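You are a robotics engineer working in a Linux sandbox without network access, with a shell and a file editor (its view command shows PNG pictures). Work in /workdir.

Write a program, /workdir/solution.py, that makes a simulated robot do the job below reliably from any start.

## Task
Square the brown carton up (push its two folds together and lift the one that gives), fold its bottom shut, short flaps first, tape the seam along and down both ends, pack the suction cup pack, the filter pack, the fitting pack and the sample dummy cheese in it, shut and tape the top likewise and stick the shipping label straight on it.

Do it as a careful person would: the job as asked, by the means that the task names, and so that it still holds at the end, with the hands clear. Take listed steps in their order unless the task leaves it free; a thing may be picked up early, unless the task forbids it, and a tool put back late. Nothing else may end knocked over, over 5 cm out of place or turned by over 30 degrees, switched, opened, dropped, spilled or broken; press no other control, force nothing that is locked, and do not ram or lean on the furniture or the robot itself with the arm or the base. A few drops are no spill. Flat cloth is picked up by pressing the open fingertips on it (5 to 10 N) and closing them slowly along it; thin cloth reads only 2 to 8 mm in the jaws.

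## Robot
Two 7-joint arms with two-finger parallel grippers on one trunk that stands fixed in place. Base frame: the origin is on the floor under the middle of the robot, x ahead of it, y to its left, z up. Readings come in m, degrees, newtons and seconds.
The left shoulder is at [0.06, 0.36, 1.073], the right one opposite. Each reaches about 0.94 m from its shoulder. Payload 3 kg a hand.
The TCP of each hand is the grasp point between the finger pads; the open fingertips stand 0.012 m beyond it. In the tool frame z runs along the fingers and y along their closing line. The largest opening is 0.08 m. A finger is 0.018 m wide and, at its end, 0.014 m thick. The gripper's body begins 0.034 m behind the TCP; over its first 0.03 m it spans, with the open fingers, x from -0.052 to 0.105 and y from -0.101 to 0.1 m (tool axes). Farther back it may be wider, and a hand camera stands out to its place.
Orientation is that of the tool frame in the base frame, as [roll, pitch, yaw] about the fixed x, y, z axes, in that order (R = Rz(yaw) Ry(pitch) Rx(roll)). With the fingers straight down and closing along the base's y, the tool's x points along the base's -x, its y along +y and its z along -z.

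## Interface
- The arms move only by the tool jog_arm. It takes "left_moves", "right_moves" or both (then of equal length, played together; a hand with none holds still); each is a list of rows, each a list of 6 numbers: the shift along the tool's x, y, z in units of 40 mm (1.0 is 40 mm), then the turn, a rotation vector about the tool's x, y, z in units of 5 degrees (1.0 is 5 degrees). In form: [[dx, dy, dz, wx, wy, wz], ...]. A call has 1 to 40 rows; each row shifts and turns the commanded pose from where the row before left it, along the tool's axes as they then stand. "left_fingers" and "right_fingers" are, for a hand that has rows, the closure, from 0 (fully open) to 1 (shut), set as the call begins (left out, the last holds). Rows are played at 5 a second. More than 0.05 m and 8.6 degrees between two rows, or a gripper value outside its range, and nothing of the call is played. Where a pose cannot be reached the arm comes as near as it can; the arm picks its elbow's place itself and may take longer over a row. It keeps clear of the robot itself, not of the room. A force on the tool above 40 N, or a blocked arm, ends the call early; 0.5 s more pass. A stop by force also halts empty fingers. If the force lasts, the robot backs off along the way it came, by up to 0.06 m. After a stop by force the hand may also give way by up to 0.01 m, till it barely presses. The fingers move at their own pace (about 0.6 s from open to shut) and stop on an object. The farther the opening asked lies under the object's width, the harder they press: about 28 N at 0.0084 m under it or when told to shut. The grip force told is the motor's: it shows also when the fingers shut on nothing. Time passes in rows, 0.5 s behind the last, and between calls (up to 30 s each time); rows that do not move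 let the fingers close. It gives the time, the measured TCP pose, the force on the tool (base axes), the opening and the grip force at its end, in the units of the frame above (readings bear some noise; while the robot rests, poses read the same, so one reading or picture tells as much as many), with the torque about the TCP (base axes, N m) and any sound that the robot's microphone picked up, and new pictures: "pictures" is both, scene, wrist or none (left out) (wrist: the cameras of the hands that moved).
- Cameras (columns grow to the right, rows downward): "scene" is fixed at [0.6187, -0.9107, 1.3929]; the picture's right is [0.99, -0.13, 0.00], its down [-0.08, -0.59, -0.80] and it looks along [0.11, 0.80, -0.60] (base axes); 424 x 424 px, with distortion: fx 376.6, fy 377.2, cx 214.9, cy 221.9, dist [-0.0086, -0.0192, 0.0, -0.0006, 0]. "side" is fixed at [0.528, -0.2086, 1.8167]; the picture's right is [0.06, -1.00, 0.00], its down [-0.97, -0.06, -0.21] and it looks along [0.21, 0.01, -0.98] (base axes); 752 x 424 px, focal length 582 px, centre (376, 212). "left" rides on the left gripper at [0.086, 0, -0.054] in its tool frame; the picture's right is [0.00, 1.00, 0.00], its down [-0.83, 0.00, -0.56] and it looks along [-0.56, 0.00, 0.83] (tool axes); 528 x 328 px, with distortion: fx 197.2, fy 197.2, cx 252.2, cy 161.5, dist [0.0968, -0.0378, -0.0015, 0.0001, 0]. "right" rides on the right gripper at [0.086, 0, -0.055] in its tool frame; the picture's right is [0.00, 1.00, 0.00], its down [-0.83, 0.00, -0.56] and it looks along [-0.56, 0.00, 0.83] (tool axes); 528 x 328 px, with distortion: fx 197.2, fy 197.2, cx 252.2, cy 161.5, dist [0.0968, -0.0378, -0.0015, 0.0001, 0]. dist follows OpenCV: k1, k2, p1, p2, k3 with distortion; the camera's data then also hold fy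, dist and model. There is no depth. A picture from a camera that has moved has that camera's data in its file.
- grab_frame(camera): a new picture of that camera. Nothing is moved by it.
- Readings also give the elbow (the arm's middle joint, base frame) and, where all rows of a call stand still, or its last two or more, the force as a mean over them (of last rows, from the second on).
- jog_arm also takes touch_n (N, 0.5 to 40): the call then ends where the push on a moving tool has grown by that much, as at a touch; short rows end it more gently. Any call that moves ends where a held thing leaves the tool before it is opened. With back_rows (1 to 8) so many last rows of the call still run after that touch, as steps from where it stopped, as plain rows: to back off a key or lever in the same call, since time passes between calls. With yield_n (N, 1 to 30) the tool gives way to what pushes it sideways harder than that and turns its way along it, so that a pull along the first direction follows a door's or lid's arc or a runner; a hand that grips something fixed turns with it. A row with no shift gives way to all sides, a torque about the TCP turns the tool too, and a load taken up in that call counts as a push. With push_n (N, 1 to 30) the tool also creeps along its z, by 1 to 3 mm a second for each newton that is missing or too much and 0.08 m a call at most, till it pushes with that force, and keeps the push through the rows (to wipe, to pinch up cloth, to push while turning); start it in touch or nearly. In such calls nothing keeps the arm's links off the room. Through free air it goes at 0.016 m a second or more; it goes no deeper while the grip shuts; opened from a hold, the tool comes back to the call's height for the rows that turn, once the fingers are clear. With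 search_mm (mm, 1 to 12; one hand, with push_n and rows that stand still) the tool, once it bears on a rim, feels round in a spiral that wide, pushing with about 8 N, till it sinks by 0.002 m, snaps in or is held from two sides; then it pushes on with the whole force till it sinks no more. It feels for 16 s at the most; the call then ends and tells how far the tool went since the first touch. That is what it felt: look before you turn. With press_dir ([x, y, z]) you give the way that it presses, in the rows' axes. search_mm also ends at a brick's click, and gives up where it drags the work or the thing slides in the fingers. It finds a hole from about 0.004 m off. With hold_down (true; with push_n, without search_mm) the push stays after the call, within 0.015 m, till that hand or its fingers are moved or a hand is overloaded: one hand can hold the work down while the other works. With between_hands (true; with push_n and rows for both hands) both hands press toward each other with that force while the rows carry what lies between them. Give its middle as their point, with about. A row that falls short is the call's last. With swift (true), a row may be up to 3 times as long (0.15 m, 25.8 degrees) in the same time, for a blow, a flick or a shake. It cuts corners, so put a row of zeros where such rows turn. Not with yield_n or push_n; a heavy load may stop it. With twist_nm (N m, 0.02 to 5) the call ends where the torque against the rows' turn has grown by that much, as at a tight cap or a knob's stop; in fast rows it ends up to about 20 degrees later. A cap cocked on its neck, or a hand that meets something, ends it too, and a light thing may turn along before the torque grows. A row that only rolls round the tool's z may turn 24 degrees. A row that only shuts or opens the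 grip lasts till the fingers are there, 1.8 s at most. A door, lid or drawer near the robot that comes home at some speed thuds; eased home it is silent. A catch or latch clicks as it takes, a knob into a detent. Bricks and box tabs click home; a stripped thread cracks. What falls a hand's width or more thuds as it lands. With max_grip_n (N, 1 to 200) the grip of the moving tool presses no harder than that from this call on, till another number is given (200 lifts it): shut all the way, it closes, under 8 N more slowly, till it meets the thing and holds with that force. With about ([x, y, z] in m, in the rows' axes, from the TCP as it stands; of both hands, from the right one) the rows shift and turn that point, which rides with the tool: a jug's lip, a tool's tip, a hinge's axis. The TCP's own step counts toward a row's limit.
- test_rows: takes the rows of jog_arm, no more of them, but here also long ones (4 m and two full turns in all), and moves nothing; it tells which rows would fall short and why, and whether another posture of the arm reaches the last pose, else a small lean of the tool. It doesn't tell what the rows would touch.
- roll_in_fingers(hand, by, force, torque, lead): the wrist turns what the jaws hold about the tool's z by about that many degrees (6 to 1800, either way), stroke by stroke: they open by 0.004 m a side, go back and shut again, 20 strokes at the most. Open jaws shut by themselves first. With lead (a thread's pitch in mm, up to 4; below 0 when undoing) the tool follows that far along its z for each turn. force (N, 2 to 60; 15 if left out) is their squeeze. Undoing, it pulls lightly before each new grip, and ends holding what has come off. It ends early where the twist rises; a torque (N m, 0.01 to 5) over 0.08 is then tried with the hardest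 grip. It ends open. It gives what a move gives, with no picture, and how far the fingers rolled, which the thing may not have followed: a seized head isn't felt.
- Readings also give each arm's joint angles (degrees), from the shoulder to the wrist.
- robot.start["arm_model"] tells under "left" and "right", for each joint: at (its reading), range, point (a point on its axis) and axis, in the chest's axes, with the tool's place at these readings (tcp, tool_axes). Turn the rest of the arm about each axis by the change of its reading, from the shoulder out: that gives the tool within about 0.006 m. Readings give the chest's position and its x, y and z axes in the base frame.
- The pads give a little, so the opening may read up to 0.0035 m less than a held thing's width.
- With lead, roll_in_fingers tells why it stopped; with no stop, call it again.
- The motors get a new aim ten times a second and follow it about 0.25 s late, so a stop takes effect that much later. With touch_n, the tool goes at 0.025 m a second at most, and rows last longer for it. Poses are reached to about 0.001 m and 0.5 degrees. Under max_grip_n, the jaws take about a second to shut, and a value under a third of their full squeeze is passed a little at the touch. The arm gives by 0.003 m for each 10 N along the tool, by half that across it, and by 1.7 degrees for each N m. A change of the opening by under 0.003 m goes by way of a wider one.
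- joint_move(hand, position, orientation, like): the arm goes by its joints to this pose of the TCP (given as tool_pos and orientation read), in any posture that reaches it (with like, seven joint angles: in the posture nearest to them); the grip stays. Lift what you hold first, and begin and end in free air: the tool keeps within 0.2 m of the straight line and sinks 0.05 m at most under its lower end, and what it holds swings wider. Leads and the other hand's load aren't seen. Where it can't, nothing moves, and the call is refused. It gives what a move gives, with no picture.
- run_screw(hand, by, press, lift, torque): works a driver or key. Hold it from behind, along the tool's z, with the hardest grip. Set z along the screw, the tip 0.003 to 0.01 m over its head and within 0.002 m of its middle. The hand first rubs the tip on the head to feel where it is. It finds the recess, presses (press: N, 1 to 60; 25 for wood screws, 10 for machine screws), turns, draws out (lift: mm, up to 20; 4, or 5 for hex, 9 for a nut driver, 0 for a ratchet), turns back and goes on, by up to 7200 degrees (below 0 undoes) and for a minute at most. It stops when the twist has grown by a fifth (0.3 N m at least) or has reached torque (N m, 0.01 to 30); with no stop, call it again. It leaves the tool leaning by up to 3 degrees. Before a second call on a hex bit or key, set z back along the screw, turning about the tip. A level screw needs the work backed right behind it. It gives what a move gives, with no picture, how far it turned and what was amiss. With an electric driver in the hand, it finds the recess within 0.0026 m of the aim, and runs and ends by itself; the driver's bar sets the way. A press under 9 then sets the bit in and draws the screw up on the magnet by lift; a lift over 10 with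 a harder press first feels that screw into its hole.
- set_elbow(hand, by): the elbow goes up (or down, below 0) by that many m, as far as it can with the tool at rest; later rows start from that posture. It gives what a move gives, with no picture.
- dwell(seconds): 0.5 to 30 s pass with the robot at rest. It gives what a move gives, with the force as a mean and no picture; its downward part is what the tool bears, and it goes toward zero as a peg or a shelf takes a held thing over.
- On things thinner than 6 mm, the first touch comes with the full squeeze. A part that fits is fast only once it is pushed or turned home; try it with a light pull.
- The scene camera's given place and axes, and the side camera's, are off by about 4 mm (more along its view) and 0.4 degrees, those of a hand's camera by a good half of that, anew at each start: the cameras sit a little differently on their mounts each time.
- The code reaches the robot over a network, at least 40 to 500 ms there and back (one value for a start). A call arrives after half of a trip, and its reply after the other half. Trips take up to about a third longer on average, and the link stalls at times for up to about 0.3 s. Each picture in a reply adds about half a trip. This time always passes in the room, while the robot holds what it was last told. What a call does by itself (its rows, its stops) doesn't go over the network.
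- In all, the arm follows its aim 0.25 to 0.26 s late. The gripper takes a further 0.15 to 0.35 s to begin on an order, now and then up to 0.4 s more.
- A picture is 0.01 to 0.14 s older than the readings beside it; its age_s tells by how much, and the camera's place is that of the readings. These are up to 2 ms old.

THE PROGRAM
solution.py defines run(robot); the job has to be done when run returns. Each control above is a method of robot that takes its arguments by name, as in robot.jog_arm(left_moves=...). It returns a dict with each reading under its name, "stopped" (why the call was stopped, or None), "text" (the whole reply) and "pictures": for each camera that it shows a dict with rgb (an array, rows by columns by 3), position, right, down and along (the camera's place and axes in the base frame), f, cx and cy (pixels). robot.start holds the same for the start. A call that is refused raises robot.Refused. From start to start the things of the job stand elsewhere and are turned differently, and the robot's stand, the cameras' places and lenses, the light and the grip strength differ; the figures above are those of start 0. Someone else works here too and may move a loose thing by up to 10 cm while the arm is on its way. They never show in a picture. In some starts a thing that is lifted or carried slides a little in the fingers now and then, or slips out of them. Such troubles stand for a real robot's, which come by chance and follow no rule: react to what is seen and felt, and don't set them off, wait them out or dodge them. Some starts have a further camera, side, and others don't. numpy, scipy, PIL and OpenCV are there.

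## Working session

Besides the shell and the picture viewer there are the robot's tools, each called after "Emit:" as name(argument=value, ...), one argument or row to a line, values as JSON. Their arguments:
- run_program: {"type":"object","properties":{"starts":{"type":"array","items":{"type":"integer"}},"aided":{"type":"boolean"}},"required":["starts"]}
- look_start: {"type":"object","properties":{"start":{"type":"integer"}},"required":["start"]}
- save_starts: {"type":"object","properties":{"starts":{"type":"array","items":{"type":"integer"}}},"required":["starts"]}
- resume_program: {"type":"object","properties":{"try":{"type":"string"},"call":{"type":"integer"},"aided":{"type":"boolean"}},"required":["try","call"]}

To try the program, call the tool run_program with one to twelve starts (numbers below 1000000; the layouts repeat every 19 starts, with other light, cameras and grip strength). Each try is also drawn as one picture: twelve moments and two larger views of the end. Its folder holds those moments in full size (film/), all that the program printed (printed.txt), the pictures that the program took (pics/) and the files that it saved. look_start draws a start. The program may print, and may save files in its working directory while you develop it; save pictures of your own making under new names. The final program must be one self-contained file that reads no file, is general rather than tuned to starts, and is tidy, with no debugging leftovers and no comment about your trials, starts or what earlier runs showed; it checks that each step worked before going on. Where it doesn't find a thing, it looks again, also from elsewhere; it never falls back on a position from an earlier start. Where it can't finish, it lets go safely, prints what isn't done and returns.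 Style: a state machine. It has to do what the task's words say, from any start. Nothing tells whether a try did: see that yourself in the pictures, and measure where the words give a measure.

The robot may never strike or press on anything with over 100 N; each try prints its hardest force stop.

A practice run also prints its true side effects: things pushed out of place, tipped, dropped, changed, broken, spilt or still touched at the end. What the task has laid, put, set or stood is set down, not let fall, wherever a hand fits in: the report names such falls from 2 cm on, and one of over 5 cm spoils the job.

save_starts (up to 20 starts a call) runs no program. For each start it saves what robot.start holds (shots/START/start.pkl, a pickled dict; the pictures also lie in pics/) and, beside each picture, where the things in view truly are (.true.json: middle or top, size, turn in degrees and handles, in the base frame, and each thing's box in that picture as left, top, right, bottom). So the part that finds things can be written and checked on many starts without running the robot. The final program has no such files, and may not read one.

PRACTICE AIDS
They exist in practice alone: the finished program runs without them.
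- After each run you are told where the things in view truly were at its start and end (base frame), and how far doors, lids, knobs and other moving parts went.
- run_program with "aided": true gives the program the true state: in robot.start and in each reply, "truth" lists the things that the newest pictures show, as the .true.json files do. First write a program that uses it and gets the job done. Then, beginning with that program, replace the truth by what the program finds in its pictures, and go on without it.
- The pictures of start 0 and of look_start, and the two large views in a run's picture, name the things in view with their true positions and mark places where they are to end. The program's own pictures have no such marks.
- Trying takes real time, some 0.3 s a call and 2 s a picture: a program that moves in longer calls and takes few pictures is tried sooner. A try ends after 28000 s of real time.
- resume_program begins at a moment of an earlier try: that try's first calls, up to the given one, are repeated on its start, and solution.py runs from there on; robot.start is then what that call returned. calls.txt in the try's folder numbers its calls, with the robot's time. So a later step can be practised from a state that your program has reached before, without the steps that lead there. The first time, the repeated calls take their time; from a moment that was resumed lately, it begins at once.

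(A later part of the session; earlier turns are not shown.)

```bash
cd /workdir && sed -n 292,560p src/p6_job.py
```

```text
    def survey(self):
        arms = self.arms
        arms.move(**{hand: arms.aim[hand].at_height(self.cruise) for hand in HANDS}, lf=0, rf=0)
        for hand in reversed(HANDS):
            arms.swing_to(hand, resting(hand))
        right, left = self.look("right"), self.look("left")
        middle = self.look_from("right", 0.66, -0.25)
        self.feel_table(self.see_sheet([middle]))
        items = {item: self.see_item(item, [left, middle]) for item in ITEMS}
        gun = self.search("tape gun", lambda shots: find_gun(shots, self.on_table(0.78, -0.6), (0.2, 0.24)),
                          [("right", 0.72, -0.52), ("right", 0.68, -0.72)], [right])
        self.site = Site(arms, self.table, [left, middle, right], items, self.see_sheet([middle]), gun,
                         self.see_label([left, middle]))
        self.spot, self.sheet_spot = self.site.work_spot(), self.site.squaring_spot()
        self.cruise = self.table + 0.2
        return self.clear_room

    def feel_table(self, sheet):
        """Finds the table's height by touching the flat carton."""
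        pose = pointing(sheet.at(0, 0, 0.013), sheet.across, 90)
        self.travel(right=self.arms.within_reach("right", pose.up(0.03)))
        if not self.arms.go("right", self.arms.aim["right"].up(-0.06), touch_n=3, step=0.005):
            raise Setback("the table is not to be felt")
        self.table = self.arms.pose("right").tip[2] - 0.013
        self.arms.go("right", self.arms.aim["right"].up(0.1))

    def clear_room(self):
        """Moves one item that is in the way of the carton, or that the carton would shut in."""
        site = self.site
        sweep = [block(place, (-0.19, 0.19), (-0.134, 0.134), 2) for place in site.slide_route(self.sheet_spot)[1:]]
        zone = site.work_zone(self.spot, self.sheet_spot) + sweep
        in_way = [item for item, place in site.items.items()
                  if min(solid.gap(footprint(place, *item.spans)).min() for solid in zone) < -0.004]
        shut_in = [item for item in ITEMS
                   if item not in in_way and self.tries[item.name] < 2 and site.shut_in(item, self.spot)]
        plans = (lambda item: site.carry(item, self.spot, zone + site.sheet(), site.sheet(), False),
                 lambda item: site.slide(item, site.sheet(), site.sheet(), item in in_way))
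        for plan in plans if self.tries["clear_room"] < 16 else ():
            for item in in_way + shut_in:
                move = plan(item)
                if move:
                    self.shift_item(item, *move, site.sheet())
                    return self.clear_room
        if in_way:
            raise Setback(f"the {in_way[0].name} can't be moved out of the way")
        return self.lay_straight

    def hover(self, item, grip):
        """Looks at an item from just above a grip. Gives the grip put right, or None if the item has moved."""
        hand, old, size = grip.hand, self.site.items[item], item.size
        self.stand_by(OTHER[hand], beside=grip.pose.p[1])
        self.travel(**{hand: grip.pose.up(0.09), hand[0] + "f": 0})
        new = self.site.items[item] = item.find([self.look(hand)], old.p, (0.13, 0.13)) or self.see_item(item)
        if norm(new.p - old.p) > 0.012 or abs(wrap(new.yaw - old.yaw, 180)) > 10 or item.size != size:
            return None
        return grip.moved(old, new)

    def pick(self, grip):
        arms, hand = self.arms, grip.hand
        self.travel_down(hand, grip.pose, grip.closure)
        self.reach_in(**{hand: grip.pose})
        self.load = grip
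        arms.grip(hand, 1)
        self.check_grip()
        arms.go(hand, grip.pose.up(LIFT), step=0.015)
        self.check_grip()

    def travel_down(self, hand, pose, closure):
        self.arms.go(hand, [self.arms.within_reach(hand, pose.up(0.09)), pose.up(0.032)], closure, step=0.015)

    def check_grip(self):
        hand, _, width = self.load
        if not -0.006 < self.arms.width(hand) - width < 0.004:
            raise Setback(f"the {hand} hand's jaws read {self.arms.width(hand):.3f} m instead of {width:.3f} m")

    def set_down(self, grip):
        """Lowers the load till the table bears it, and lets go."""
        self.arms.go(grip.hand, grip.pose.up(-0.008), touch_n=3, step=0.004)
        self.arms.grip(grip.hand, grip.closure)
        self.load = None

    def shift_item(self, item, grip, goal, solids):
        """Carries or slides an item to a new place and looks where it has come to lie."""
        arms, hand = self.arms, grip.hand
        end = grip.moved(self.site.items[item], goal)
        self.stand_by(OTHER[hand], beside=end.pose.p[1])
        grip = self.hover(item, grip)
        if grip is None:
            return
        if grip.width:
            low = self.site.low_way(item, grip, goal, solids)
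            self.pick(grip)
            if low:
                arms.go(hand, [end.pose.up(LIFT), end.pose.up(0.016)], step=0.025)
            else:
                self.travel(**{hand: end.pose.up(0.016)})
            self.load = end
            self.check_grip()
            self.set_down(end)
        else:
            self.travel_down(hand, grip.pose.up(-0.02), grip.closure)
            if not arms.go(hand, grip.pose.up(-0.025), touch_n=2, step=0.004):
                raise Setback(f"the {item.name} is not to be felt")
            arms.press(hand, 5)
            arms.press(hand, 5, to=arms.aim[hand].shifted(goal.p - self.site.items[item].p), step=0.006)
        self.tries[item.name] += 1
        self.site.items[item] = goal
        arms.go(hand, arms.within_reach(hand, arms.aim[hand].up(0.09)), step=0.02)
        arms.grip(hand, 0)
        self.site.items[item] = item.find([self.look(hand)], goal.p, (0.13, 0.13)) or self.see_item(item)

    # ------------------------------------------------------------ squaring the carton up

    def lay_straight(self):
        """Slides the flat carton under the fingertips to where both hands get at its folds."""
        arms, site, goal = self.arms, self.site, self.sheet_spot
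        self.stand_by("left")
        sheet = site.carton = self.see_sheet([self.look_from("right", *site.carton.p[:2], self.table + 0.23)])
        if norm(sheet.p - goal.p) < 0.014 and abs(sheet.yaw - goal.yaw) < min(2.5 + 0.5 * self.tries["lay_straight"], 6):
            return self.square_up
        if self.tries["lay_straight"] > 12:
            raise Setback("the flat carton doesn't come to lie straight")
        # The fingers slip on the card, so they turn ahead of it by as much as it lagged the last time.
        followed = np.clip((sheet.yaw - self.dragged[0]) / self.dragged[1], 0.35, 0.9) if self.dragged else 0.9
        turn = (goal.yaw - sheet.yaw) / followed
        self.dragged = (sheet.yaw, turn) if abs(turn) > 4 else None
        pose = pointing(sheet.at(0, 0, 0.013), sheet.across, 90)
        self.travel(right=pose.up(0.012))
        if not arms.go("right", pose.up(-0.008), touch_n=3, step=0.004):
            raise Setback("the flat carton is not to be felt")
        arms.press("right", 10)
        pose = arms.aim["right"]
        way = [pose.turned(rot(Z, (place.yaw - sheet.yaw) / followed), sheet.p).shifted(place.p - sheet.p)
               for place in site.slide_route(goal)]
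        arms.press("right", 10, to=way, step=0.01, turn=2.5)
        arms.go("right", arms.aim["right"].up(0.05))
        site.carton = goal
        return self.lay_straight

    def square_up(self):
        """Pushes the two folds together and lifts the right one, till the carton lies open on its front wall."""
        arms, sheet = self.arms, self.site.carton
        u = sheet.along

        def axes(lean):
            return pointing(sheet.p, u, 90 - lean).R

        left, right = Pose(sheet.at(-0.196, 0, 0.015), axes(0)), Pose(sheet.at(0.202, 0, 0.017), axes(-20))
        self.travel(left=left.up(0.025), right=right.up(0.025), lf=0.4, rf=0.4)
        self.reach_in(left=left, right=right)
        arms.press("right", 9, rows=14, toward=-u)
        left, right = arms.pose("left"), arms.pose("right")
        if abs((right.p - left.p) @ u - 0.3805) > 0.008:
            raise Setback("the fingers are not at the carton's folds")
        fold = at_height(left.p + 0.0095 * u, self.table + 0.005)
        offsets = left.R.T @ (left.p - fold), right.R.T @ (right.p - fold - 0.36 * u)

        def both(shear, lift, left_lean, right_lean, shift):
            """The carton opened by shear, standing on its lowest fold with its front wall raised by lift."""
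            low = fold + (0.21 + shift) * u
            ends = low + 0.21 * (Z * sin(lift) - u * cos(lift)), low + 0.15 * (u * cos(shear - lift) + Z * sin(shear - lift))
            squeeze = 0.0015 * unit(ends[1] - ends[0])
            return [Pose(end + side * squeeze + axes(lean) @ offset, axes(lean))
                    for end, side, lean, offset in zip(ends, (1, -1), (left_lean, -right_lean), offsets)]

        opening = [(10, 0, 0, 20), (20, 0, 0, 16), (30, 0, 0, 12), (40, 2, 3, 10), (50, 10, 10, 10), (60, 18, 16, 12),
                   (75, 28, 22, 15), (90, 35, 28, 18), (105, 38, 34, 18), (118, 40, 40, 18)]
        easing = [(105, 38, 36, 15), (95, 30, 32, 12), (86, 21, 29, 12), (78, 13, 27, 12), (72, 7, 25, 12)]
        steps = [both(*row, 0.001 * max(row[0] - 40, 0)) for row in opening] + [both(*row, 0.078) for row in easing]
        for part in (steps[:5], steps[5:]):
            arms.move(*zip(*part), step=0.008, turn=3)
            if part[0] is steps[0] and (arms.force("right") - arms.force("left")) @ u < 3:
                raise Setback("the carton has slipped from between the hands")
        left, right = steps[-1]
        arms.move(left=left.shifted(-0.012 * u), right=right.shifted(0.025 * u), step=0.004)
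        self.cruise = self.table + 0.25
        self.lying = Place(at_height(fold + 0.183 * u, self.table), sheet.yaw)
        return self.stand_up

    def stand_up(self):
        """Takes the opened carton by its upper bottom flap and stands it on its top flaps."""
        arms, lying = self.arms, self.lying
        u, v = lying.along, lying.across
        grip = Pose(lying.at(0.002, -0.107, 0.138), rot(Z, -22) @ frame(v, -u))
        self.travel(right=resting("right"), left=grip.shifted(-0.05 * v), lf=0.3)
        self.reach_in(left=grip)
        self.load = Grip("left", None, 0.003)
        arms.grip("left", 1)
        self.check_card("left")
        end = self.spot.at(-0.034, 0.068)
        way = [grip.up(0.015)]
        for f in np.linspace(0.1, 1, 10):
            tip, turn = 90 * min(f / 0.7, 1), max(f - 0.3, 0) / 0.7
            middle = grip.p + f * (end - grip.p)
            height = self.table + 0.231 * sin(tip) + 0.137 * cos(tip) + 0.015
            way.append(Pose(at_height(middle, height), rot(Z, -turn * lying.yaw) @ rot(-u, tip) @ grip.R))
        arms.go("left", way, step=0.015, turn=4)
        self.check_card("left")
        arms.go("left", way[-1].up(-0.022), touch_n=2.5, step=0.003)
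        arms.grip("left", 0.5)
        self.load = None
        arms.go("left", arms.aim["left"].shifted(-0.05 * arms.aim["left"].R[:, 2]))
        self.cruise = self.table + 0.31
        self.box, self.skew = Place(self.spot.at(0.015, 0, self.RIM[False]), 0.0), -27.0
        return self.true_up

    def check_card(self, hand):
        if not 0.0015 < self.arms.width(hand) < 0.0065:
            raise Setback(f"the {hand} hand doesn't hold a flap")

    def true_up(self):
        """Pinches both long flaps and shears the standing carton till it stays square, at its spot."""
        arms, spot = self.arms, self.spot
        self.see_box()
        box, shear = self.box, self.skew
        if abs(shear) < 3.5 and norm((box.p - spot.p)[:2]) < 0.012 and abs(box.yaw) < 4:
            self.done("square the carton up")
            return self.spread_flaps
        if self.tries["true_up"] > 7:
            raise Setback("the carton doesn't stay square")

        def pinches(place, skew, lift=0.0):
            half = self.WIDTH / 2 * heading(place.yaw + 90 + skew)
            left = pointing(place.at(-0.076, 0, 0.05 + lift) + half, place.along, 66)
            return left, pointing(place.at(0.08, 0, 0.05 + lift) - half, -place.along, 92)

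        def sheared(skew, lift=0.005):
            return pinches(Place(at_height(spot.p, box.p[2]) - self.WIDTH / 2 * max(sin(skew), 0) * X, 0.0), skew, lift)

        left, right = pinches(box, shear)
        self.travel(left=arms.within_reach("left", left.up(0.045)), right=right.up(0.045), lf=0.55, rf=0.55)
        self.reach_in(left=left, right=right, force=3)
        arms.move(left=[left] * 4, right=[right] * 4, lf=1, rf=1)
        for hand in HANDS:
            self.check_card(hand)
        beyond = 44 if shear < -9 else np.clip(-3 * shear, -12, 16) if abs(shear) > 3 else 0
        arms.move(*zip(pinches(box, shear, 0.005), *map(sheared, np.linspace(shear, beyond, 9))), step=0.01, turn=3)
        arms.wait(12)
        arms.move(*zip(*map(sheared, np.linspace(beyond, 1, 7)), sheared(1, -0.001)), step=0.01, turn=3)
        arms.move(*([pose] * 4 for pose in sheared(1, -0.001)), lf=0.65, rf=0.65)
        arms.move(*(arms.within_reach(hand, pose) for hand, pose in zip(HANDS, sheared(1, 0.05))), step=0.015)
        self.box, self.skew = Place(at_height(spot.p, box.p[2]), 0.0), 0.0
        return self.true_up

    # ------------------------------------------------------------ shutting the flaps

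    def spread_flaps(self):
        """Bends both long flaps outward, out of the way of the hands."""
        arms, box = self.arms, self.box
        stages = ((20, 60), (-10, 62), (-40, 66), (-65, 72), (-90, 80), (-112, 85))
        left, right = ([on_long_flap(box, hand, -0.015, fold, 0.058, dip, -1) for fold, dip in stages] for hand in HANDS)
        self.travel(left=arms.within_reach("left", left[0].up(0.035)), right=right[0].up(0.035), lf=0.4, rf=0.4)
        self.reach_in(left=left[0], right=right[0], force=8)
        arms.move(left, right, step=0.01)
        if min(arms.force(hand)[2] for hand in HANDS) < 2:
            raise Setback("a long flap was missed")
        self.flaps = "spread"
        arms.move(left=arms.within_reach("left", left[-1].up(0.08)), right=right[-1].up(0.08), step=0.02)
        return self.pack if self.upright else self.fold_short_flaps

    def fold_short_flaps(self):
        """Folds both short flaps in, as far beyond level as there is room for, so that they stay down."""
        arms, box = self.arms, self.box
        stages = [(-15, 0.052), (10, 0.05), (35, 0.045), (60, 0.04), (85, 0.036)]
        stages += [(103, 0.035)] if self.upright else [(105, 0.033), (118, 0.032)]
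        left, right = ([on_short_flap(box, hand, *stage) for stage in stages] for hand in HANDS)
        before = left[0].shifted(-0.02 * box.along)
        self.stand_by(*HANDS)
        self.travel(left=before, lf=0.3)
```

```bash
cd /workdir && sed -n 560,842p src/p6_job.py
```

```text
        self.travel(left=before, lf=0.3)
        # The right elbow needs time to make way for the left wrist, so the hand comes in slowly from the side.
        self.travel(right=right[0].shifted(0.04 * Z - 0.1 * box.across), rf=0.3)
        arms.go("right", right[0].up(0.035), step=0.01)
        self.reach_in(left=left[0], right=right[0], force=4)
        self.flaps = "folding"
        arms.move(left[:5], right[:5], step=0.007, turn=4)
        arms.move(left[5:], right[5:], step=0.005, turn=4, touch_n=10)
        arms.wait(8 if self.upright else 2)
        if min(arms.force(hand)[2] for hand in HANDS) < 1.5:
            raise Setback("a short flap was missed")
        arms.move(left[-2:2:-1], right[-2:2:-1], step=0.012)
        arms.go("right", right[0].up(0.03), step=0.012)
        self.stand_by("right")
        arms.go("left", before, step=0.012)
        return self.fold_left_flap

    def fold_left_flap(self):
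        """The right hand holds both short flaps down while the left hand folds its long flap over them."""
        arms, box = self.arms, self.box
        way = long_flap_way(box, "left")
        holder = pointing(box.at(0, -0.045, -0.009), box.across, 90)
        self.travel(left=way[0].shifted(0.035 * box.across), right=holder.up(0.065), lf=0.7, rf=0)
        stopped = arms.go("right", holder, touch_n=18, step=0.005)
        if arms.pose("right").tip[2] > box.p[2] if stopped else arms.force("right")[2] < 1.5:
            raise Setback("the short flaps are not under the fingers")
        self.fold_down("left", way)
        arms.go("right", holder.up(0.08))
        return self.fold_right_flap

    def fold_right_flap(self):
        arms, box = self.arms, self.box
        way, left = long_flap_way(box, "right"), long_flap_way(box, "left")
        beside = way[0].shifted(-0.035 * box.across)
        arms.go("right", [beside.up(0.08), beside], 0)
        self.fold_down("right", way)
        left_holds, self.flaps = self.flaps == "folding", "ajar"
        if left_holds:
            arms.go("left", [*left[-3:3:-1], left[4].up(0.06)], step=0.018)
        return self.hold_flaps

    def fold_down(self, hand, way):
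        arms = self.arms
        arms.go(hand, way[:5], 0.7, step=0.012)
        arms.go(hand, way[5:], touch_n=16, step=0.005)
        if norm(arms.pose(hand).p - way[-1].p) > 0.009 or arms.force(hand)[2] < 2:
            raise Setback(f"the {hand} flap doesn't fold down")

    def hold_flaps(self):
        """The left hand holds both long flaps down at the near end, which frees the right hand."""
        arms, box = self.arms, self.box
        straddle = pointing(box.at(-0.082, 0, 0.006), box.along, 60)
        arc = ((0.022, 0.085), (0.022, 0.042), (0.014, 0.034), (0.0064, 0.024), (0.0016, 0.012), (0, 0.004))
        way = [straddle.shifted(aside * box.across + above * Z) for aside, above in arc]
        arms.go("left", way[0], 0.3, step=0.025)
        arms.go("left", way[1:], step=0.012)
        arms.press("left", 15, rows=12, hold_down=True)
        if abs(arms.pose("left").tip[2] - box.p[2] - 0.006) > 0.005:
            raise Setback("the long flaps don't go down level")
        self.flaps = "shut"
        view = pointing(box.at(0.04, 0, 0.14), box.across, 105)
        arms.go("right", [arms.aim["right"].shifted(0.05 * Z - 0.03 * box.across), view], 0)
        if not self.locate_box(self.look("right")):
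            raise Setback("the shut carton is not to be seen")
        return self.take_gun

    # ------------------------------------------------------------ taping

    def take_gun(self):
        arms = self.arms
        for _ in range(4):
            old, gun = self.site.gun, self.see_gun()
            if gun is None:
                return self.fetch_gun
            self.site.gun = gun
            if norm(gun.p - old.p) < 0.02:
                break
        self.gun_home = self.gun_home or gun
        self.gun_tilt, self.gun_length = 41.0, 0.235
        grip = on_lying_gun(gun)
        self.travel_down("right", grip, 0.3)
        self.reach_in(right=grip)
        self.load = Grip("right", grip, 0.023)
        arms.grip("right", 1)
        self.check_grip()
        self.undone.setdefault("put the tape gun back")
        arms.go("right", grip.up(0.11), step=0.012)
        arms.true_up("right")
        self.load = self.load._replace(pose=on_lying_gun(self.gun_home, 28))
        self.check_grip()
        return self.return_gun if self.flaps == "taped" else self.aim_gun

    def roller(self, a, h, lean):
        """The right hand's pose with the gun's roller over the seam, a from its middle and h above the rim."""
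        return on_gun(self.box.at(a, 0, h), -self.box.along, lean, self.gun_tilt, self.gun_length)

    def roller_offset(self):
        """The roller's place in the tool's axes."""
        model = self.roller(0, 0, 0)
        return model.R.T @ (self.box.p - model.p)

    def roller_place(self):
        """Where the roller is by the hand's readings: how far along the seam and how far above the rim."""
        hand = self.arms.pose("right")
        offset = hand.p + hand.R @ self.roller_offset() - self.box.p
        return offset @ self.box.along, offset[2]

    def gun_beside(self, a):
        """Two poses of the upright gun to the right of the carton: just above the table and just above the rim."""
        return [self.roller(a, h, 12).shifted(-0.15 * self.box.across) for h in (self.table + 0.06 - self.box.p[2], 0.04)]

    def swing_gun(self, start, goal):
        """Poses that turn the gun from start to goal while its head goes straight and so stays near the table."""
        offset, way = self.roller_offset(), []
        for f in np.linspace(0.125, 1, 8):
            R = self.arms.between("right", start, goal, f).R
            head = (1 - f) * (start.p + start.R @ offset) + f * (goal.p + goal.R @ offset)
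            way.append(self.arms.within_reach("right", Pose(head - R @ offset, R)))
        return way

    def roller_touch(self, a, h, lean, force):
        """Goes toward this place of the roller till it touches, and tells where that is."""
        if not self.arms.go("right", self.roller(a, h, lean), touch_n=force, step=0.003):
            raise Setback("the tape gun's roller has missed the carton")
        return self.roller_place()

    def aim_gun(self):
        """Brings the roller in line with the seam, as the left hand's camera sees it, and against the far end."""
        arms, box, roller = self.arms, self.box, self.roller
        low, high = self.gun_beside(0.07)
        way = [*self.swing_gun(arms.aim["right"], low), high, roller(0.1, 0.04, 12), roller(0.135, 0.03, 12)]
        arms.go("right", way, step=0.03, turn=7)
        for _ in range(4):
            aside = find_roller(self.look("left"), box.at(0.135, 0, 0.03), box.across)
            if aside is None or abs(aside) < 0.0025:
                break
            self.gun_tilt += np.degrees(aside / 0.209)
            arms.go("right", [roller(0.135, 0.03, 12)] * 2, turn=3)
        self.check_grip()
        if aside is None or abs(aside) > 0.005:
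            raise Setback("the tape gun's roller is not to be seen over the seam")
        depth = self.TAPE_LEG[self.upright]
        arms.go("right", [roller(0.135, -0.01, 10), roller(0.133, -depth, 4), roller(0.133, -depth, 4)], step=0.015)
        arms.heard.clear()
        self.box = Place(box.at(self.roller_touch(0.102, -depth, 4, 2)[0] - 0.1205), box.yaw)
        self.roller_height = 0.012
        return self.tape_far_half

    def roll_on_end(self, end, height, first_push, turn=0):
        """Rolls up or down the far (1) or near (-1) end to this height, and gives the roller's place there."""
        arms, box, start = self.arms, self.box, self.arms.aim["right"]
        a, h = self.roller_place()
        roller, inward, shift = box.at(a, 0, h), -end * box.along, np.zeros(3)
        # Under load the gun turns in the jaws, so the hand presses in the way that leaves the roller where it is.
        way = np.cross(box.across, roller - start.p)
        for rolled in (0, 0, 0, 0, 0.25, 0.5, 0.75, 1):
            push = -arms.force("right") @ inward
            if rolled or push < first_push:
                step = np.clip(0.0015 * (self.ROLLER_PUSH - push), -0.008, 0.0035)
                shift += step * (way / (way @ inward) if 1.5 < push < 9 else inward)
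                pose = start.turned(rot(box.across, -turn * rolled), roller).shifted(shift).up(rolled * (height - h))
                arms.go("right", [pose] * 4, step=0.005, turn=2)
                self.check_gun()
        return box.at(a, 0, height)

    def roll(self, stations):
        """Rolls along the seam through these (place, lean), keeping the roller's push steady."""
        for a, lean in stations:
            self.arms.go("right", [self.roller(a, self.roller_height, lean)] * 4, step=0.008, turn=3)
            push = self.arms.force("right")[2] + self.GUN_WEIGHT
            self.roller_height += np.clip((push - 7.5) / 3500, -0.002, 0.002)
            self.check_gun()

    def check_gun(self):
        if not self.holds("right"):
            raise Setback("the tape gun has slipped out")

    def tape_runs(self):
        """Whether tape has been heard to unroll since it was last heard to snap."""
        return [sound for sound in self.arms.heard if sound in ("rip", "snap")][-1:] == ["rip"]

    def tape_far_half(self):
        """Draws the tape up the far end, round the edge and along the seam as far as the left hand allows."""
        arms = self.arms
        self.roll_on_end(1, -0.007, 5.3)
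        arms.go("right", [self.roller(0.133, -0.007, 12)] * 2, step=0.008, turn=3)
        arms.true_up("right")
        way = [(0.122, 0.004), (0.118, 0.015), (0.108, 0.02), (0.099, 0.02)]
        arms.go("right", [self.roller(a, h, 12) for a, h in way], step=0.005)
        self.gun_length += (self.roller_touch(0.099, 0.002, 12, 3)[1] - 0.0135) / cos(12)
        self.roll([(0.106, 12), (0.085, 12), (0.06, 12), (0.038, 12)])
        return self.shift_hold

    def shift_hold(self):
        """The left hand makes way for the gun and holds its flap from the side."""
        arms, box = self.arms, self.box
        beside = pointing(box.at(0, 0.058, 0.004), -box.across, 55)
        arms.true_up("left")
        lifted = arms.aim["left"].up(0.04)
        arms.go("left", [lifted, lifted.shifted(0.02 * Z + 0.12 * box.across - 0.03 * box.along),
                         beside.shifted(0.05 * (Z + box.across))])
        arms.true_up("left")
        arms.go("left", beside.up(0.008), step=0.02)
        arms.press("left", 15, hold_down=True)
        return self.tape_near_half

    def tape_near_half(self):
        self.roll([(0.015, 18), (-0.015, 27), (-0.045, 37), (-0.07, 45), (-0.09, 52), (-0.103, 55)])
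        return self.cut_tape

    def cut_tape(self):
        """Takes the tape round the near edge and down the near end, and tips the gun till its blade cuts."""
        arms, box, roller = self.arms, self.box, self.roller
        arc = [roller(-0.109 - 0.017 * sin(k), self.roller_height - 0.01 + 0.017 * cos(k), 55) for k in (20, 55, 90)]
        if arms.go("right", arc + [roller(-0.127, -0.011, 55)], touch_n=12, step=0.005):
            self.roller_height += 0.004
            raise Setback("the tape gun has caught on the carton's edge")
        self.roller_touch(-0.1, -0.011, 55, 2)
        pivot = self.roll_on_end(-1, -self.TAPE_LEG[self.upright], 2.5, 6)
        for turn in (6, 6, 4, 3, 3, 3):
            if self.tape_runs():
                tipped = arms.aim["right"].turned(rot(box.across, turn), pivot)
                arms.press("right", self.ROLLER_PUSH, toward=box.along, to=[tipped] * 3, step=0.006, turn=2)
        arms.go("right", arms.aim["right"].shifted(-0.04 * box.along), step=0.01)
        arms.true_up("right")
        if self.tape_runs():
            arms.go("right", [roller(-0.145, 0.03, 50), roller(-0.112, 0.025, 55)], step=0.012)
            raise Setback("the tape was not heard to snap")
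        self.flaps = "taped"
        arms.true_up("left")
        lifted = arms.aim["left"].shifted(0.06 * Z + 0.03 * box.across)
        arms.move(left=[lifted, lifted.shifted(0.06 * Z + 0.12 * box.across)],
                  right=[roller(-0.155, 0.0, 36), roller(-0.14, 0.06, 26)], step=0.025, turn=6)
        return self.return_gun

    def return_gun(self):
        """Lays the tape gun down where it was found, and looks whether it lies there."""
        arms, home = self.arms, self.gun_home
        arms.true_up("right")
        if self.holds("right"):
            rest, here, way = self.load.pose, arms.aim["right"], []
            if here.p[1] > self.box.p[1] - 0.12:
                low, high = self.gun_beside(0.0)
                here, way = low, [arms.within_reach("right", here.at_height(max(here.p[2], high.p[2]))), high, low]
            arms.go("right", way + self.swing_gun(here, rest.up(0.09)), step=0.03, turn=7)
            arms.go("right", rest.up(-0.006), touch_n=10, step=0.005)
            if arms.pose("right").p[2] - rest.p[2] > 0.02:
                raise Setback("the tape gun doesn't come down on the table")
            arms.grip("right", 0.3)
            arms.go("right", arms.aim["right"].up(0.1), step=0.025)
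        self.load, self.site.gun = None, home
        gun = self.see_gun()
        if gun is None:
            return self.fetch_gun
        self.site.gun = gun
        astray = norm(gun.at(0.1) - home.at(0.1)) > 0.035 or abs(gun.yaw - home.yaw) > 20
        if not astray:
            self.done("put the tape gun back")
        if self.flaps == "shut" or self.flaps == "taped" and astray and self.tries["take_gun"] < 8:
            return self.take_gun
        return self.check_tape if self.flaps == "taped" else self.see_again

    def fetch_gun(self):
        """Looks for a tape gun that has fallen, and takes one step toward having it lie ready."""
        if self.tries["fetch_gun"] > 14:
            raise Setback("the tape gun doesn't come to lie ready")
        if self.flaps == "shut":
            self.open_and_rise("left")
            self.flaps = "ajar"
        self.see_box()
        pose, box, site = self.see_fallen_gun(), self.box, copy(self.site)
        gun = Place(at_height(pose.p + pose.R @ GunModel.HANDLE, self.table), azimuth(pose.R[:, 0]))
        face, drawn_in = round(pose.R[2, 2]), box.p[0] < self.spot.p[0] - 0.03
        self.site.gun, site.gun = gun, None
        if face > 0 and self.lies_ready(gun, spare=0.012):
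            if drawn_in:
                return self.shift_box(self.spot.p)
            return self.take_gun if self.flaps == "taped" else self.fold_right_flap
        solids = site.loose() + [Solid(box, (0.11, 0.08), box.p[2] + 0.03)]
        goal = self.on_table(max(0.72, site.edge + 0.16), box.p[1] - 0.36)
        turn = face and norm(gun.at(0.09) - goal) < 0.17 and site.gun_turn(gun, face, goal, solids)
        if turn:
            return self.turn_gun(gun, *turn)
```

```bash
cd /workdir && cat src/p3_find.py src/dev1.py
```

```text
# ---------------------------------------------------------------- finding things that lie on the table

class Place(NamedTuple):
    """Where a thing lies: its middle on the table top and the heading of its long axis."""
    p: np.ndarray
    yaw: float
    score: float = 0.0

    @property
    def along(self):
        return heading(self.yaw)

    @property
    def across(self):
        return heading(self.yaw + 90)

    def at(self, a, b=0.0, h=0.0):
        return self.p + a * self.along + b * self.across + h * Z

    def outside(self, points, half):
        """How far these points are outside a rectangle with these half sides round the thing."""
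        d = np.asarray(points)[..., :2] - self.p[:2]
        a, b = np.abs(d @ self.along[:2]) - half[0], np.abs(d @ self.across[:2]) - half[1]
        return np.hypot(np.maximum(a, 0), np.maximum(b, 0)) + np.minimum(np.maximum(a, b), 0)


class Stencil:
    """Draws soft-edged shapes, in a thing's own axes, on a level grid."""

    def __init__(self, reach, pitch, yaw):
        grid = level_grid((0, 0, 0), (reach, reach), pitch)
        self.a, self.b, self.pitch = grid @ heading(yaw), grid @ heading(yaw + 90), pitch

    def box(self, half_a, half_b, a=0.0, b=0.0):
        inside = [np.clip(0.5 + (half - np.abs(d)) / self.pitch, 0, 1) for half, d in
                  ((half_a, self.a - a), (half_b, self.b - b))]
        return inside[0] * inside[1]

    def disc(self, radius):
        return np.clip(0.5 + (radius - np.hypot(self.a, self.b)) / self.pitch, 0, 1)


class Pattern(NamedTuple):
    """How a thing looks from above: draw gives (kind of pixel, weight, shape) for its parts."""
    height: float
    reach: float
    yaws: tuple
    least: float
    draw: object

    def _best(self, shot, centre, half, pitch, yaws):
        rim = round(self.reach / pitch) * pitch
        half = [round(h / pitch) * pitch for h in half]
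        grid, views, scores = level_grid(centre + self.height * Z, np.add(half, rim), pitch), {}, []
        for yaw in yaws:
            kernels = {}
            for kind, weight, shape in self.draw(Stencil(self.reach, pitch, yaw)):
                kernels[kind] = kernels.get(kind, 0) + weight * shape / shape.sum()
            for kind in kernels.keys() - views.keys():
                views[kind] = shot.sample(shot.map(kind), grid)
            score = sum(cv2.matchTemplate(views[kind], kernel.astype(np.float32), cv2.TM_CCORR)
                        for kind, kernel in kernels.items())
            _, top, _, (column, row) = cv2.minMaxLoc(score)
            scores.append(Place(centre + (column * pitch - half[0]) * X + (row * pitch - half[1]) * Y, yaw, top))
        return max(scores, key=lambda place: place.score)

    def find(self, shots, centre, half, yaws=None):
        """The best match in these pictures within half (x, y) of centre, or None."""
        first, last, step = yaws or self.yaws
        coarse = [(self._best(shot, centre, half, 0.003, np.arange(first, last + 1e-6, step)), shot) for shot in shots]
        place, shot = max(coarse, key=lambda pair: pair[0].score)
        spread = np.linspace(-step, step, 13) if last > first else [0]
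        place = self._best(shot, place.p, (0.007, 0.007), 0.001, place.yaw + np.array(spread))
        return place if place.score >= self.least else None


class Item:
    """A thing to pack. For that it is held depth below its top and aside of its middle."""

    def __init__(self, name, size, depth, aside, draw):
        self.name, self.depth, self.aside = name, depth, aside
        self.size = self.upright = size
        self.pattern = Pattern(size[2], *((0.042, (0, 0, 1)) if self.round else (0.075, (0, 170, 10))), 0.42, draw)

    @property
    def half(self):
        return self.size[0] / 2, self.size[1] / 2

    @property
    def spans(self):
        return [(-half, half) for half in self.half]

    @property
    def round(self):
        return self.size[0] == self.size[1]

    @property
    def on_end(self):
        return self.size[2] > self.size[0]

    def find(self, shots, centre, half):
        """Its place within half (x, y) of centre, or None. Its size becomes the one with which it lies there."""
        place = self.pattern.find(shots, centre, half)
        tumbled = (not place or place.score < 0.7) and self.find_tumbled(shots, centre, half)
        if place or tumbled:
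            place, self.size = tumbled or (place, self.upright)
        return place


class Cheese(Item):
    """A round, speckled thing with a blue sticker on its top."""

    def __init__(self, name):
        super().__init__(name, (0.05, 0.05, 0.036), 0.02, 0.0, draw_cheese)

    def find_tumbled(self, shots, centre, half):
        place = self.pattern._replace(height=0.028, least=0.72, draw=draw_bare_cheese).find(shots, centre, half)
        return place and (place, self.upright)

    def glimpsed(self, shot, points):
        return False


class Pack(Item):
    """A coloured box with a white label on its top."""

    def __init__(self, name, size, tint, depth):
        super().__init__(name, size, depth, 0.006, partial(draw_pack, size, tint))
        self.tint = tint

    def outlines(self, shot):
        """The outlines of the patches of its colour, without and with what may be its label."""
        colour = shot.map(self.tint)
        label = cv2.dilate((colour > 0.6).astype(np.uint8), np.ones((25, 25), np.uint8)) * shot.map("plain")
        whole = cv2.morphologyEx((colour + label > 0.6).astype(np.uint8), cv2.MORPH_CLOSE, np.ones((3, 3), np.uint8))
        return [patch[:, 0] for mask in ((colour > 0.6).astype(np.uint8), whole)
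                for patch in cv2.findContours(mask, cv2.RETR_EXTERNAL, cv2.CHAIN_APPROX_NONE)[0]
                if cv2.contourArea(patch) > 400]

    def find_tumbled(self, shots, centre, half):
        """The place and the size, whichever face is up, that best fit an outline."""
        ways = np.array([heading(k)[:2] for k in range(0, 360, 10)]).T
        length, width, height = self.upright
        sizes, fits = (self.upright, (length, height, width), (width, height, length)), []

        def misfit(guess, size, shot, reaches):
            place = Place(centre + (*guess[:2], 0), guess[2])
            corners = [place.at(*np.multiply(size, k)) for k in product((-0.5, 0.5), (-0.5, 0.5), (0, 1))]
            return ((shot.pixels(corners) @ ways).max(axis=0) - reaches) / reaches.mean()

        for shot in shots:
            for outline, size, yaw in product(self.outlines(shot), sizes, (0, 60, 120)):
                seen = size, shot, (outline @ ways).max(axis=0) + 0.8
                fit = least_squares(misfit, (0, 0, yaw), x_scale=(0.001, 0.001, 2), args=seen, max_nfev=20)
                if np.all(np.abs(fit.x[:2]) < half):
                    fits.append((np.sqrt(np.mean(fit.fun ** 2)), Place(centre + (*fit.x[:2], 0), fit.x[2]), size))
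        error, place, size = min(fits, key=lambda fit: fit[0], default=(1, None, None))
        return (place, size) if error < 0.055 else None

    def glimpsed(self, shot, points):
        """Whether its colour shows at some of these points."""
        return shot.sample(shot.map(self.tint), points).mean() > 0.02


def draw_pack(size, tint, s):
    label = s.box(0.45 * size[0], 0.29 * size[1])
    border = s.box(size[0] / 2, size[1] / 2) - label
    around = s.box(size[0] / 2 + 0.03, size[1] / 2 + 0.03) - s.box(size[0] / 2 + 0.02, size[1] / 2 + 0.02)
    return [(tint, 0.5, border), ("plain", -0.5, border), ("plain", 0.5, label), (tint, -0.5, label),
            ("wood", -0.15, label), ("plain", -0.2, around)]


def draw_bare_cheese(s):
    rind, around = s.disc(0.02), s.disc(0.042) - s.disc(0.032)
    return [("plain", 1.0, rind), ("plain", -0.8, around), *((tint, -1.0, s.disc(0.025)) for tint in ("green", "blue", "orange"))]


def draw_cheese(s):
    sticker, rind = s.disc(0.015), s.disc(0.021) - s.disc(0.015)
    return [("blue", 0.55, sticker), ("blue", -0.5, rind), ("plain", 0.45, rind),
            ("blue", -0.8, s.disc(0.04) - s.disc(0.024))]


def draw_flat_carton(s):
    slots = s.box(0.003, 0.037, -0.0305, 0.085) + s.box(0.003, 0.037, -0.0305, -0.085)
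    lettering = s.box(0.076, 0.008, 0.0745, 0.008)
    sheet = s.box(0.17, 0.115)
    return [("line", 1.0, slots), ("line", 1.0, lettering), ("line", -2.0, sheet), ("wood", 0.3, sheet),
            ("line", -0.5, s.box(0.003, 0.035, -0.0305))]


def draw_label(s):
    paper = s.box(0.057, 0.038)
    margin, around = paper - s.box(0.049, 0.032), s.box(0.065, 0.046) - paper
    return [("white", 0.2, paper), ("white", 0.5, margin), ("white", -0.6, around)]


def draw_label_on_feeder(s):
    return draw_label(s) + [("black", 0.3, s.box(0.047, 0.052, 0.02) - s.box(0.047, 0.04, 0.02))]


def draw_label_end(s):
    paper = s.box(0.028, 0.038)
    margin, around = paper - s.box(0.028, 0.031, -0.007), s.box(0.032, 0.046, 0.004) - paper
    return [("white", 0.2, paper), ("white", 0.5, margin), ("white", -0.6, around)]


def draw_hub(s):
    hub, roll = s.disc(0.037), s.disc(0.053) - s.disc(0.039)
    return [("blue", 0.55, hub), ("blue", -0.5, roll), ("orange", 0.45, roll)]


def draw_handle(s):
    handle = s.box(0.058, 0.012)
    return [("blue", 1.0, handle), ("blue", -0.8, s.box(0.07, 0.03, -0.012) - s.box(0.06, 0.012, -0.002))]


ITEMS = (Pack("suction cup pack", (0.075, 0.046, 0.036), "green", 0.01),
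         Pack("filter pack", (0.062, 0.042, 0.040), "blue", 0.011),
         Pack("fitting pack", (0.070, 0.044, 0.028), "orange", 0.015),
         Cheese("sample dummy cheese"))
FLAT_CARTON = Pattern(0.011, 0.21, (-170, -10, 4), 0.98, draw_flat_carton)
LABEL = Pattern(0.075, 0.09, (-80, 80, 8), 0.5, draw_label_on_feeder)
LABEL_END = Pattern(0.008, 0.065, (-32, 32, 4), 0.33, draw_label_end)
STUCK_LABEL = Pattern(0.003, 0.085, (-90, 84, 6), 0.35, draw_label)
HUB = Pattern(0.056, 0.055, (0, 0, 1), 0.45, draw_hub)
HANDLE = Pattern(0.04, 0.09, (-60, 60, 6), 0.4, draw_handle)


def find_gun(shots, centre, half):
    """The tape gun: the middle of its handle and the heading from there to its head."""
    hub = HUB.find(shots, centre, half)
    handle = hub and HANDLE.find(shots, hub.p - 0.11 * X, (0.06, 0.11))
    if not handle or abs(norm(hub.p - handle.p) - 0.13) > 0.025:
        return None
    gun = Place(hub.p, azimuth(hub.p - handle.p) - 12)
    return Place(gun.at(-0.128, -0.027), gun.yaw, hub.score)


class GunModel:
    """Coloured spots on the tape gun. Its axes start in the roll's middle: toward the head, the roll and the hub."""

    KINDS = ("orange", "blue", "plain")
    HANDLE, ROLLER = np.array([-0.128, -0.027, 0.0]), np.array([0.107, -0.06, 0.0])
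    # The ways in which it can rest: the tilt of its hub's axis, and the range of its turn about that axis.
    RESTS = ((0, 0, 0), (177, 0, 0), *((90, k, k + 90) for k in range(0, 360, 90)))

    def __init__(self):
        rim = [0.054 * heading(k) + c * Z for k in range(0, 360, 20) for c in (-0.021, 0.021)]
        handle = [self.HANDLE + (a, 0, c) for a in np.linspace(-0.052, 0.052, 8) for c in (-0.01, 0.01)]
        nose = [self.ROLLER + (-0.6 * b, b, c) for b in (0, 0.022) for c in (-0.02, 0, 0.02)]
        plate = [(a, b, -0.029) for a in (-0.06, -0.02, 0.02) for b in (-0.034, 0.003)] + [(0.08, -0.047, -0.029)]
        spots = [(p, unit(at_height(p, 0)), "orange") for p in rim] + [(p, -Z, "plain") for p in plate]
        spots += [(p, 0 * Z, "blue") for p in handle] + [(p, 0 * Z, "orange") for p in nose]
        for (radius, kind), k, side in product(((0.046, "orange"), (0.028, "blue")), range(0, 360, 30), (1, -1)):
            if side > 0 or radius * sin(k) > 0.02:
                spots.append((radius * heading(k) + 0.025 * side * Z, side * Z, kind))
        self.points, self.normals = (np.array([spot[i] for spot in spots], float) for i in (0, 1))
        self.kinds = np.array([[spot[2] == kind for kind in self.KINDS] for spot in spots], np.float32)
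        hull = [0.055 * heading(k) + c * Z for k in range(0, 360, 30) for c in (-0.027, 0.027)]
        hull += [self.HANDLE + (-0.06, b, c) for b in (-0.011, 0.011) for c in (-0.015, 0.015)]
        self.hull = np.array(hull + [self.ROLLER + 0.012 * heading(k) for k in (-90, -30, 30)])

    def _scores(self, views, gun, strictness):
        """For each of these poses: how many spots show their colour, less a share of those that are in view."""
        points, total = gun.p[:, None] + self.points @ np.swapaxes(gun.R, 1, 2), 0.0
        for shot, image in views:
            toward = np.einsum("nij,ni->nj", gun.R, shot.eye - gun.p)
            facing = toward @ self.normals.T / np.linalg.norm(toward, axis=1, keepdims=True)
            weights = np.where(self.normals.any(axis=1), np.clip(3 * facing, 0, 1), 1.0)
            found = shot.sample(image, points)
            matches = np.sum(found[..., :3] * self.kinds, axis=2)
            total += np.sum(weights * (matches - strictness * found[..., 3]), axis=1)
        return total

    def _fit(self, views, spots, table, tilt, first, last):
        """Breeds poses of one way of resting, starting at these spots. Gives the best one's score and that pose."""
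        random = np.random.default_rng(0)
        places, angles = random.choice(spots, 2000), random.uniform((0, tilt, first), (360, tilt, last), (2000, 3))
        for spread in np.geomspace(1, 0.08, 12):
            gun = Pose(places, Rotation.from_euler("ZXZ", angles, degrees=True).as_matrix())
            height = -(gun.R[:, 2] @ self.hull.T).min(axis=1)
            places[:, 2] = table + height
            scores = self._scores(views, gun, 0.35 * (spread < 0.3)) - 300 * np.maximum(height - 0.06, 0)
            best = np.argsort(-scores)[:40]
            parents, steps = np.tile(best, 10), spread * random.normal(size=(400, 6)) * np.linspace(0, 1, 400)[:, None]
            places, angles = places[parents] + 0.025 * steps[:, :3], angles[parents] + (25, 0, 25) * steps[:, 3:]
        return scores[best[0]], Pose(gun.p[best[0]], gun.R[best[0]])

    def find(self, shots, centre, half):
        """The pose of the gun, flat or on edge on the table within half (x, y) of centre; or None."""
        views, grid = [], level_grid(centre + 0.045 * Z, half, 0.01)
        for shot in shots:
            image = np.dstack([*map(shot.map, self.KINDS), shot.seen])
            views.append((shot, 0.7 * image + 0.3 * cv2.GaussianBlur(image, (0, 0), 5)))
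        gaudy = cv2.blur(sum(shot.sample(image, grid) @ (1, 0.5, 0, 0) for shot, image in views), (7, 7))
        spots = grid.reshape(-1, 3)[np.argsort(-gaudy.ravel())[:150]]
        score, gun = max((self._fit(views, spots, centre[2], *rest) for rest in self.RESTS), key=lambda fit: fit[0])
        return gun if score > 5 else None


def find_roller(shot, expected, across):
    """How far to the left of its expected place the taped roller hangs, seen from along the seam; or None."""
    steps = 0.001 * np.arange(-100, 101)
    grid = expected + steps[None, :, None] * across + steps[60:140, None, None] * Z
    kernel = np.full((32, 76), -1.0, np.float32)
    kernel[10:, 14:-14] = 1
    match = cv2.matchTemplate(shot.sample(shot.map("orange"), grid), kernel / kernel.clip(0).sum(), cv2.TM_CCORR)
    _, score, _, (column, _) = cv2.minMaxLoc(match)
    return steps[column + 38] - 0.0005 if score > 0.45 else None

# ======== dev harness
import zlib
_orig_find=Pattern.find
def _logged_find(self,shots,centre,half,yaws=None):
    r=_orig_find(self,shots,centre,half,yaws)
    name={id(i.pattern):i.name for i in ITEMS}.get(id(self)) or {id(FLAT_CARTON):'brown carton',id(LABEL):'shipping label',id(STUCK_LABEL):'shipping label',id(LABEL_END):'label end'}.get(id(self))
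    if name:
        t=TRUTH.get(name)
        if r is None: log('    find',name,'NONE')
        elif t:
            c=np.array(t['centre'])+(.075*heading(t['yaw']) if name=='brown carton' else 0)
            log('    find %s at %.3f %.3f yaw %.0f score %.2f err %.1f %.1f mm %.1f deg'%(name,*r.p[:2],r.yaw,r.score,*(1e3*(r.p-c)[:2]),wrap(r.yaw-t['yaw'],90)))
        else: log('    find %s at %.3f %.3f yaw %.0f score %.2f'%(name,*r.p[:2],r.yaw,r.score))
    return r
Pattern.find=_logged_find
def _wrap_tumbled(c):
    f=c.find_tumbled
    def g(self,*a):
        r=f(self,*a); t=TRUTH.get(self.name,{}); log('    tumbled',self.name,r and (r[0].p,round(r[0].yaw),round(r[0].score,2),r[1]),'| true',t.get('centre'),t.get('yaw'),t.get('tilt')); return r
    c.find_tumbled=g
_wrap_tumbled(Pack); _wrap_tumbled(Cheese)
_orig_gun=find_gun
def find_gun(shots,centre,half):
    r=_orig_gun(shots,centre,half); t=TRUTH.get('blue tape gun')
    log('    find gun',r and (r.p,round(r.yaw,1),round(r.score,2)),t and (t.get('handles'),t['yaw'])); return r
_orig_fallen=GunModel.find
def _fallen(m,*a):
    r=_orig_fallen(m,*a); t=TRUTH.get('blue tape gun')
    log('    fallen gun',r and ('roll',r.p.round(3),'handle',(r.p+r.R@m.HANDLE).round(3),round(azimuth(r.R[:,0])),round(r.R[2,2])),t and (t.get('handles'),t['yaw'],t['tilt'])); return r
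GunModel.find=_fallen
_orig_roller=find_roller
def find_roller(*a):
    r=_orig_roller(*a); t=SPY[0].fresh.get('blue tape gun'); log('    roller',r,'tilt',SPY[0].job.gun_tilt,t and t.get('tilt')); return r
def true_box(T,rim):
    f,b=T['brown carton'],T['brown carton back wall']; F,B=np.array(f['centre']),np.array(b['centre'])
    yaw=wrap(f['yaw'],180); d=(B-F)*np.sign(B[1]-F[1]); c=(F+B)/2
    if 'brown carton left wall' in T: skew=(T['brown carton left wall']['now']-90)*(1 if rim>.88 else -1)
    else: skew=azimuth(d)-90-yaw
    return Place(at_height(c,rim),float(yaw+0)),float(skew)
def flapstr(new):
    c=new.get('brown carton',{})
    return ' '.join([str(c.get('centre')),'yaw',str(c.get('yaw')),'tilt',str(c.get('tilt'))]+sorted(''.join(w[0] for w in k.split()[2:4])+'='+str(round(v['now'])) for k,v in new.items() if 'now' in v))
_real_box=globals().get('find_box')
SPY=[None]
def find_box(shot,box,*a,**k):
    spy=SPY[0]; T=dict(spy.fresh)
    if AIDED_BOX and not('brown carton' in T and 'brown carton back wall' in T):
        spy.grab_frame(camera='scene'); T.update(spy.fresh)
    ok='brown carton' in T and 'brown carton back wall' in T
    t=true_box(T,box.p[2]) if ok else None
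    if ok: log('    truebox %s yaw %.1f skew %.1f |'%(t[0].p,t[0].yaw,t[1]),flapstr(T))
    if AIDED_BOX: return t
    r=_real_box(shot,box,*a,**k); log('    box %s yaw %.1f skew %.1f score %.2f'%(r[0].p,r[0].yaw,r[1],r[0].score),*a[1:]); return r
DEBUG_ANGLES=True
_cover=tape_contrast
def tape_contrast(*a):
    r=_cover(*a); log('    tape cover',np.round(r if len(r)>2 else _cover(*a[:2],a[2]+[(a[2][0][0],-.046)]),2)); return r
_place=Job.roller_place
def _logged_place(self):
    r=_place(self); log('    rollerplace %.4f %.4f'%r); return r
Job.roller_place=_logged_place
_wait=Arms.wait
def _logged_wait(self,seconds):
    _wait(self,seconds)
    if TRUTH and DEBUG_ANGLES: angles(self)
Arms.wait=_logged_wait
def enc(x):
    if isinstance(x,Item): return ('#item',ITEMS.index(x))
    if isinstance(x,tuple) and hasattr(x,'_fields'): return ('#nt',type(x).__name__,[enc(v) for v in x])
    if isinstance(x,Site): return ('#site',{k:enc(v) for k,v in x.__dict__.items() if k not in('arms','grid')})
    if isinstance(x,Counter): return ('#cnt',dict(x))
    if isinstance(x,dict): return ('#dict',[(enc(k),enc(v)) for k,v in x.items()])
    if isinstance(x,list): return [enc(v) for v in x]
    if isinstance(x,np.ndarray) and x.size>1000: return x.astype(np.float16)
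    return x
def dec(x,job):
    if isinstance(x,tuple) and x and isinstance(x[0],str) and x[0].startswith('#'):
        if x[0]=='#item': return ITEMS[x[1]]
        if x[0]=='#nt': return globals()[x[1]](*[dec(v,job) for v in x[2]])
        if x[0]=='#cnt': return Counter(x[1])
        if x[0]=='#dict': return {dec(k,job):dec(v,job) for k,v in x[1]}
        s=Site.__new__(Site); s.__dict__={k:dec(v,job) for k,v in x[1].items()}; s.arms=job.arms; s.grid=level_grid((*s.MIDDLE,s.table),s.HALF,s.PITCH); return s
    if isinstance(x,list): return [dec(v,job) for v in x]
    if isinstance(x,np.ndarray) and x.dtype==np.float16: return x.astype(np.float32)
    return x
def run(robot):
    global BASE
    spy=SPY[0]=Spy(robot); names=[n for n in STATES]
    def wrapstate(n):
        f=getattr(Job,n)
        def g(self):
            call=spy.n+BASE
            key=n+('_top' if self.upright else '')
            spy.job=self; spy.state=key
            log('STATE',key,'call',call,'t=%.0f'%self.arms.reply['time'],_time.strftime('%H:%M:%S',_time.gmtime()))
            d={k:enc(v) for k,v in self.__dict__.items() if k not in('robot','arms','survey')}
            open('state_%03d_%s.pkl'%(call,key),'wb').write(zlib.compress(pickle.dumps((n,call,d,enc(self.arms.aim)))))
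            if key in STOP: return None
            try: return f(self)
            except (Setback,spy.Refused): raise
            except Exception: log('BUG',traceback.format_exc()); raise
        g.__name__=n; setattr(Job,n,g)
    for n in names: wrapstate(n)
    if RESUME:
        n,BASE,d,aim=pickle.loads(zlib.decompress(base64.b64decode(RESUME)))
        job=Job.__new__(Job); job.robot=spy
        if 'chest position' not in spy.start: spy.start['chest position']=[0,0,1.073]
        fresh=Job(spy); job.__dict__.update(fresh.__dict__); job.__dict__.update({k:dec(v,job) for k,v in d.items()}); job.arms.aim=dec(aim,job)
        job.survey=getattr(job,FIRST or n)
    else: job=Job(spy)
    try: job.run()
    except Exception: log(traceback.format_exc()); raise
    log('END t=%.0f calls %d'%(job.arms.reply['time'],spy.n+BASE))
```

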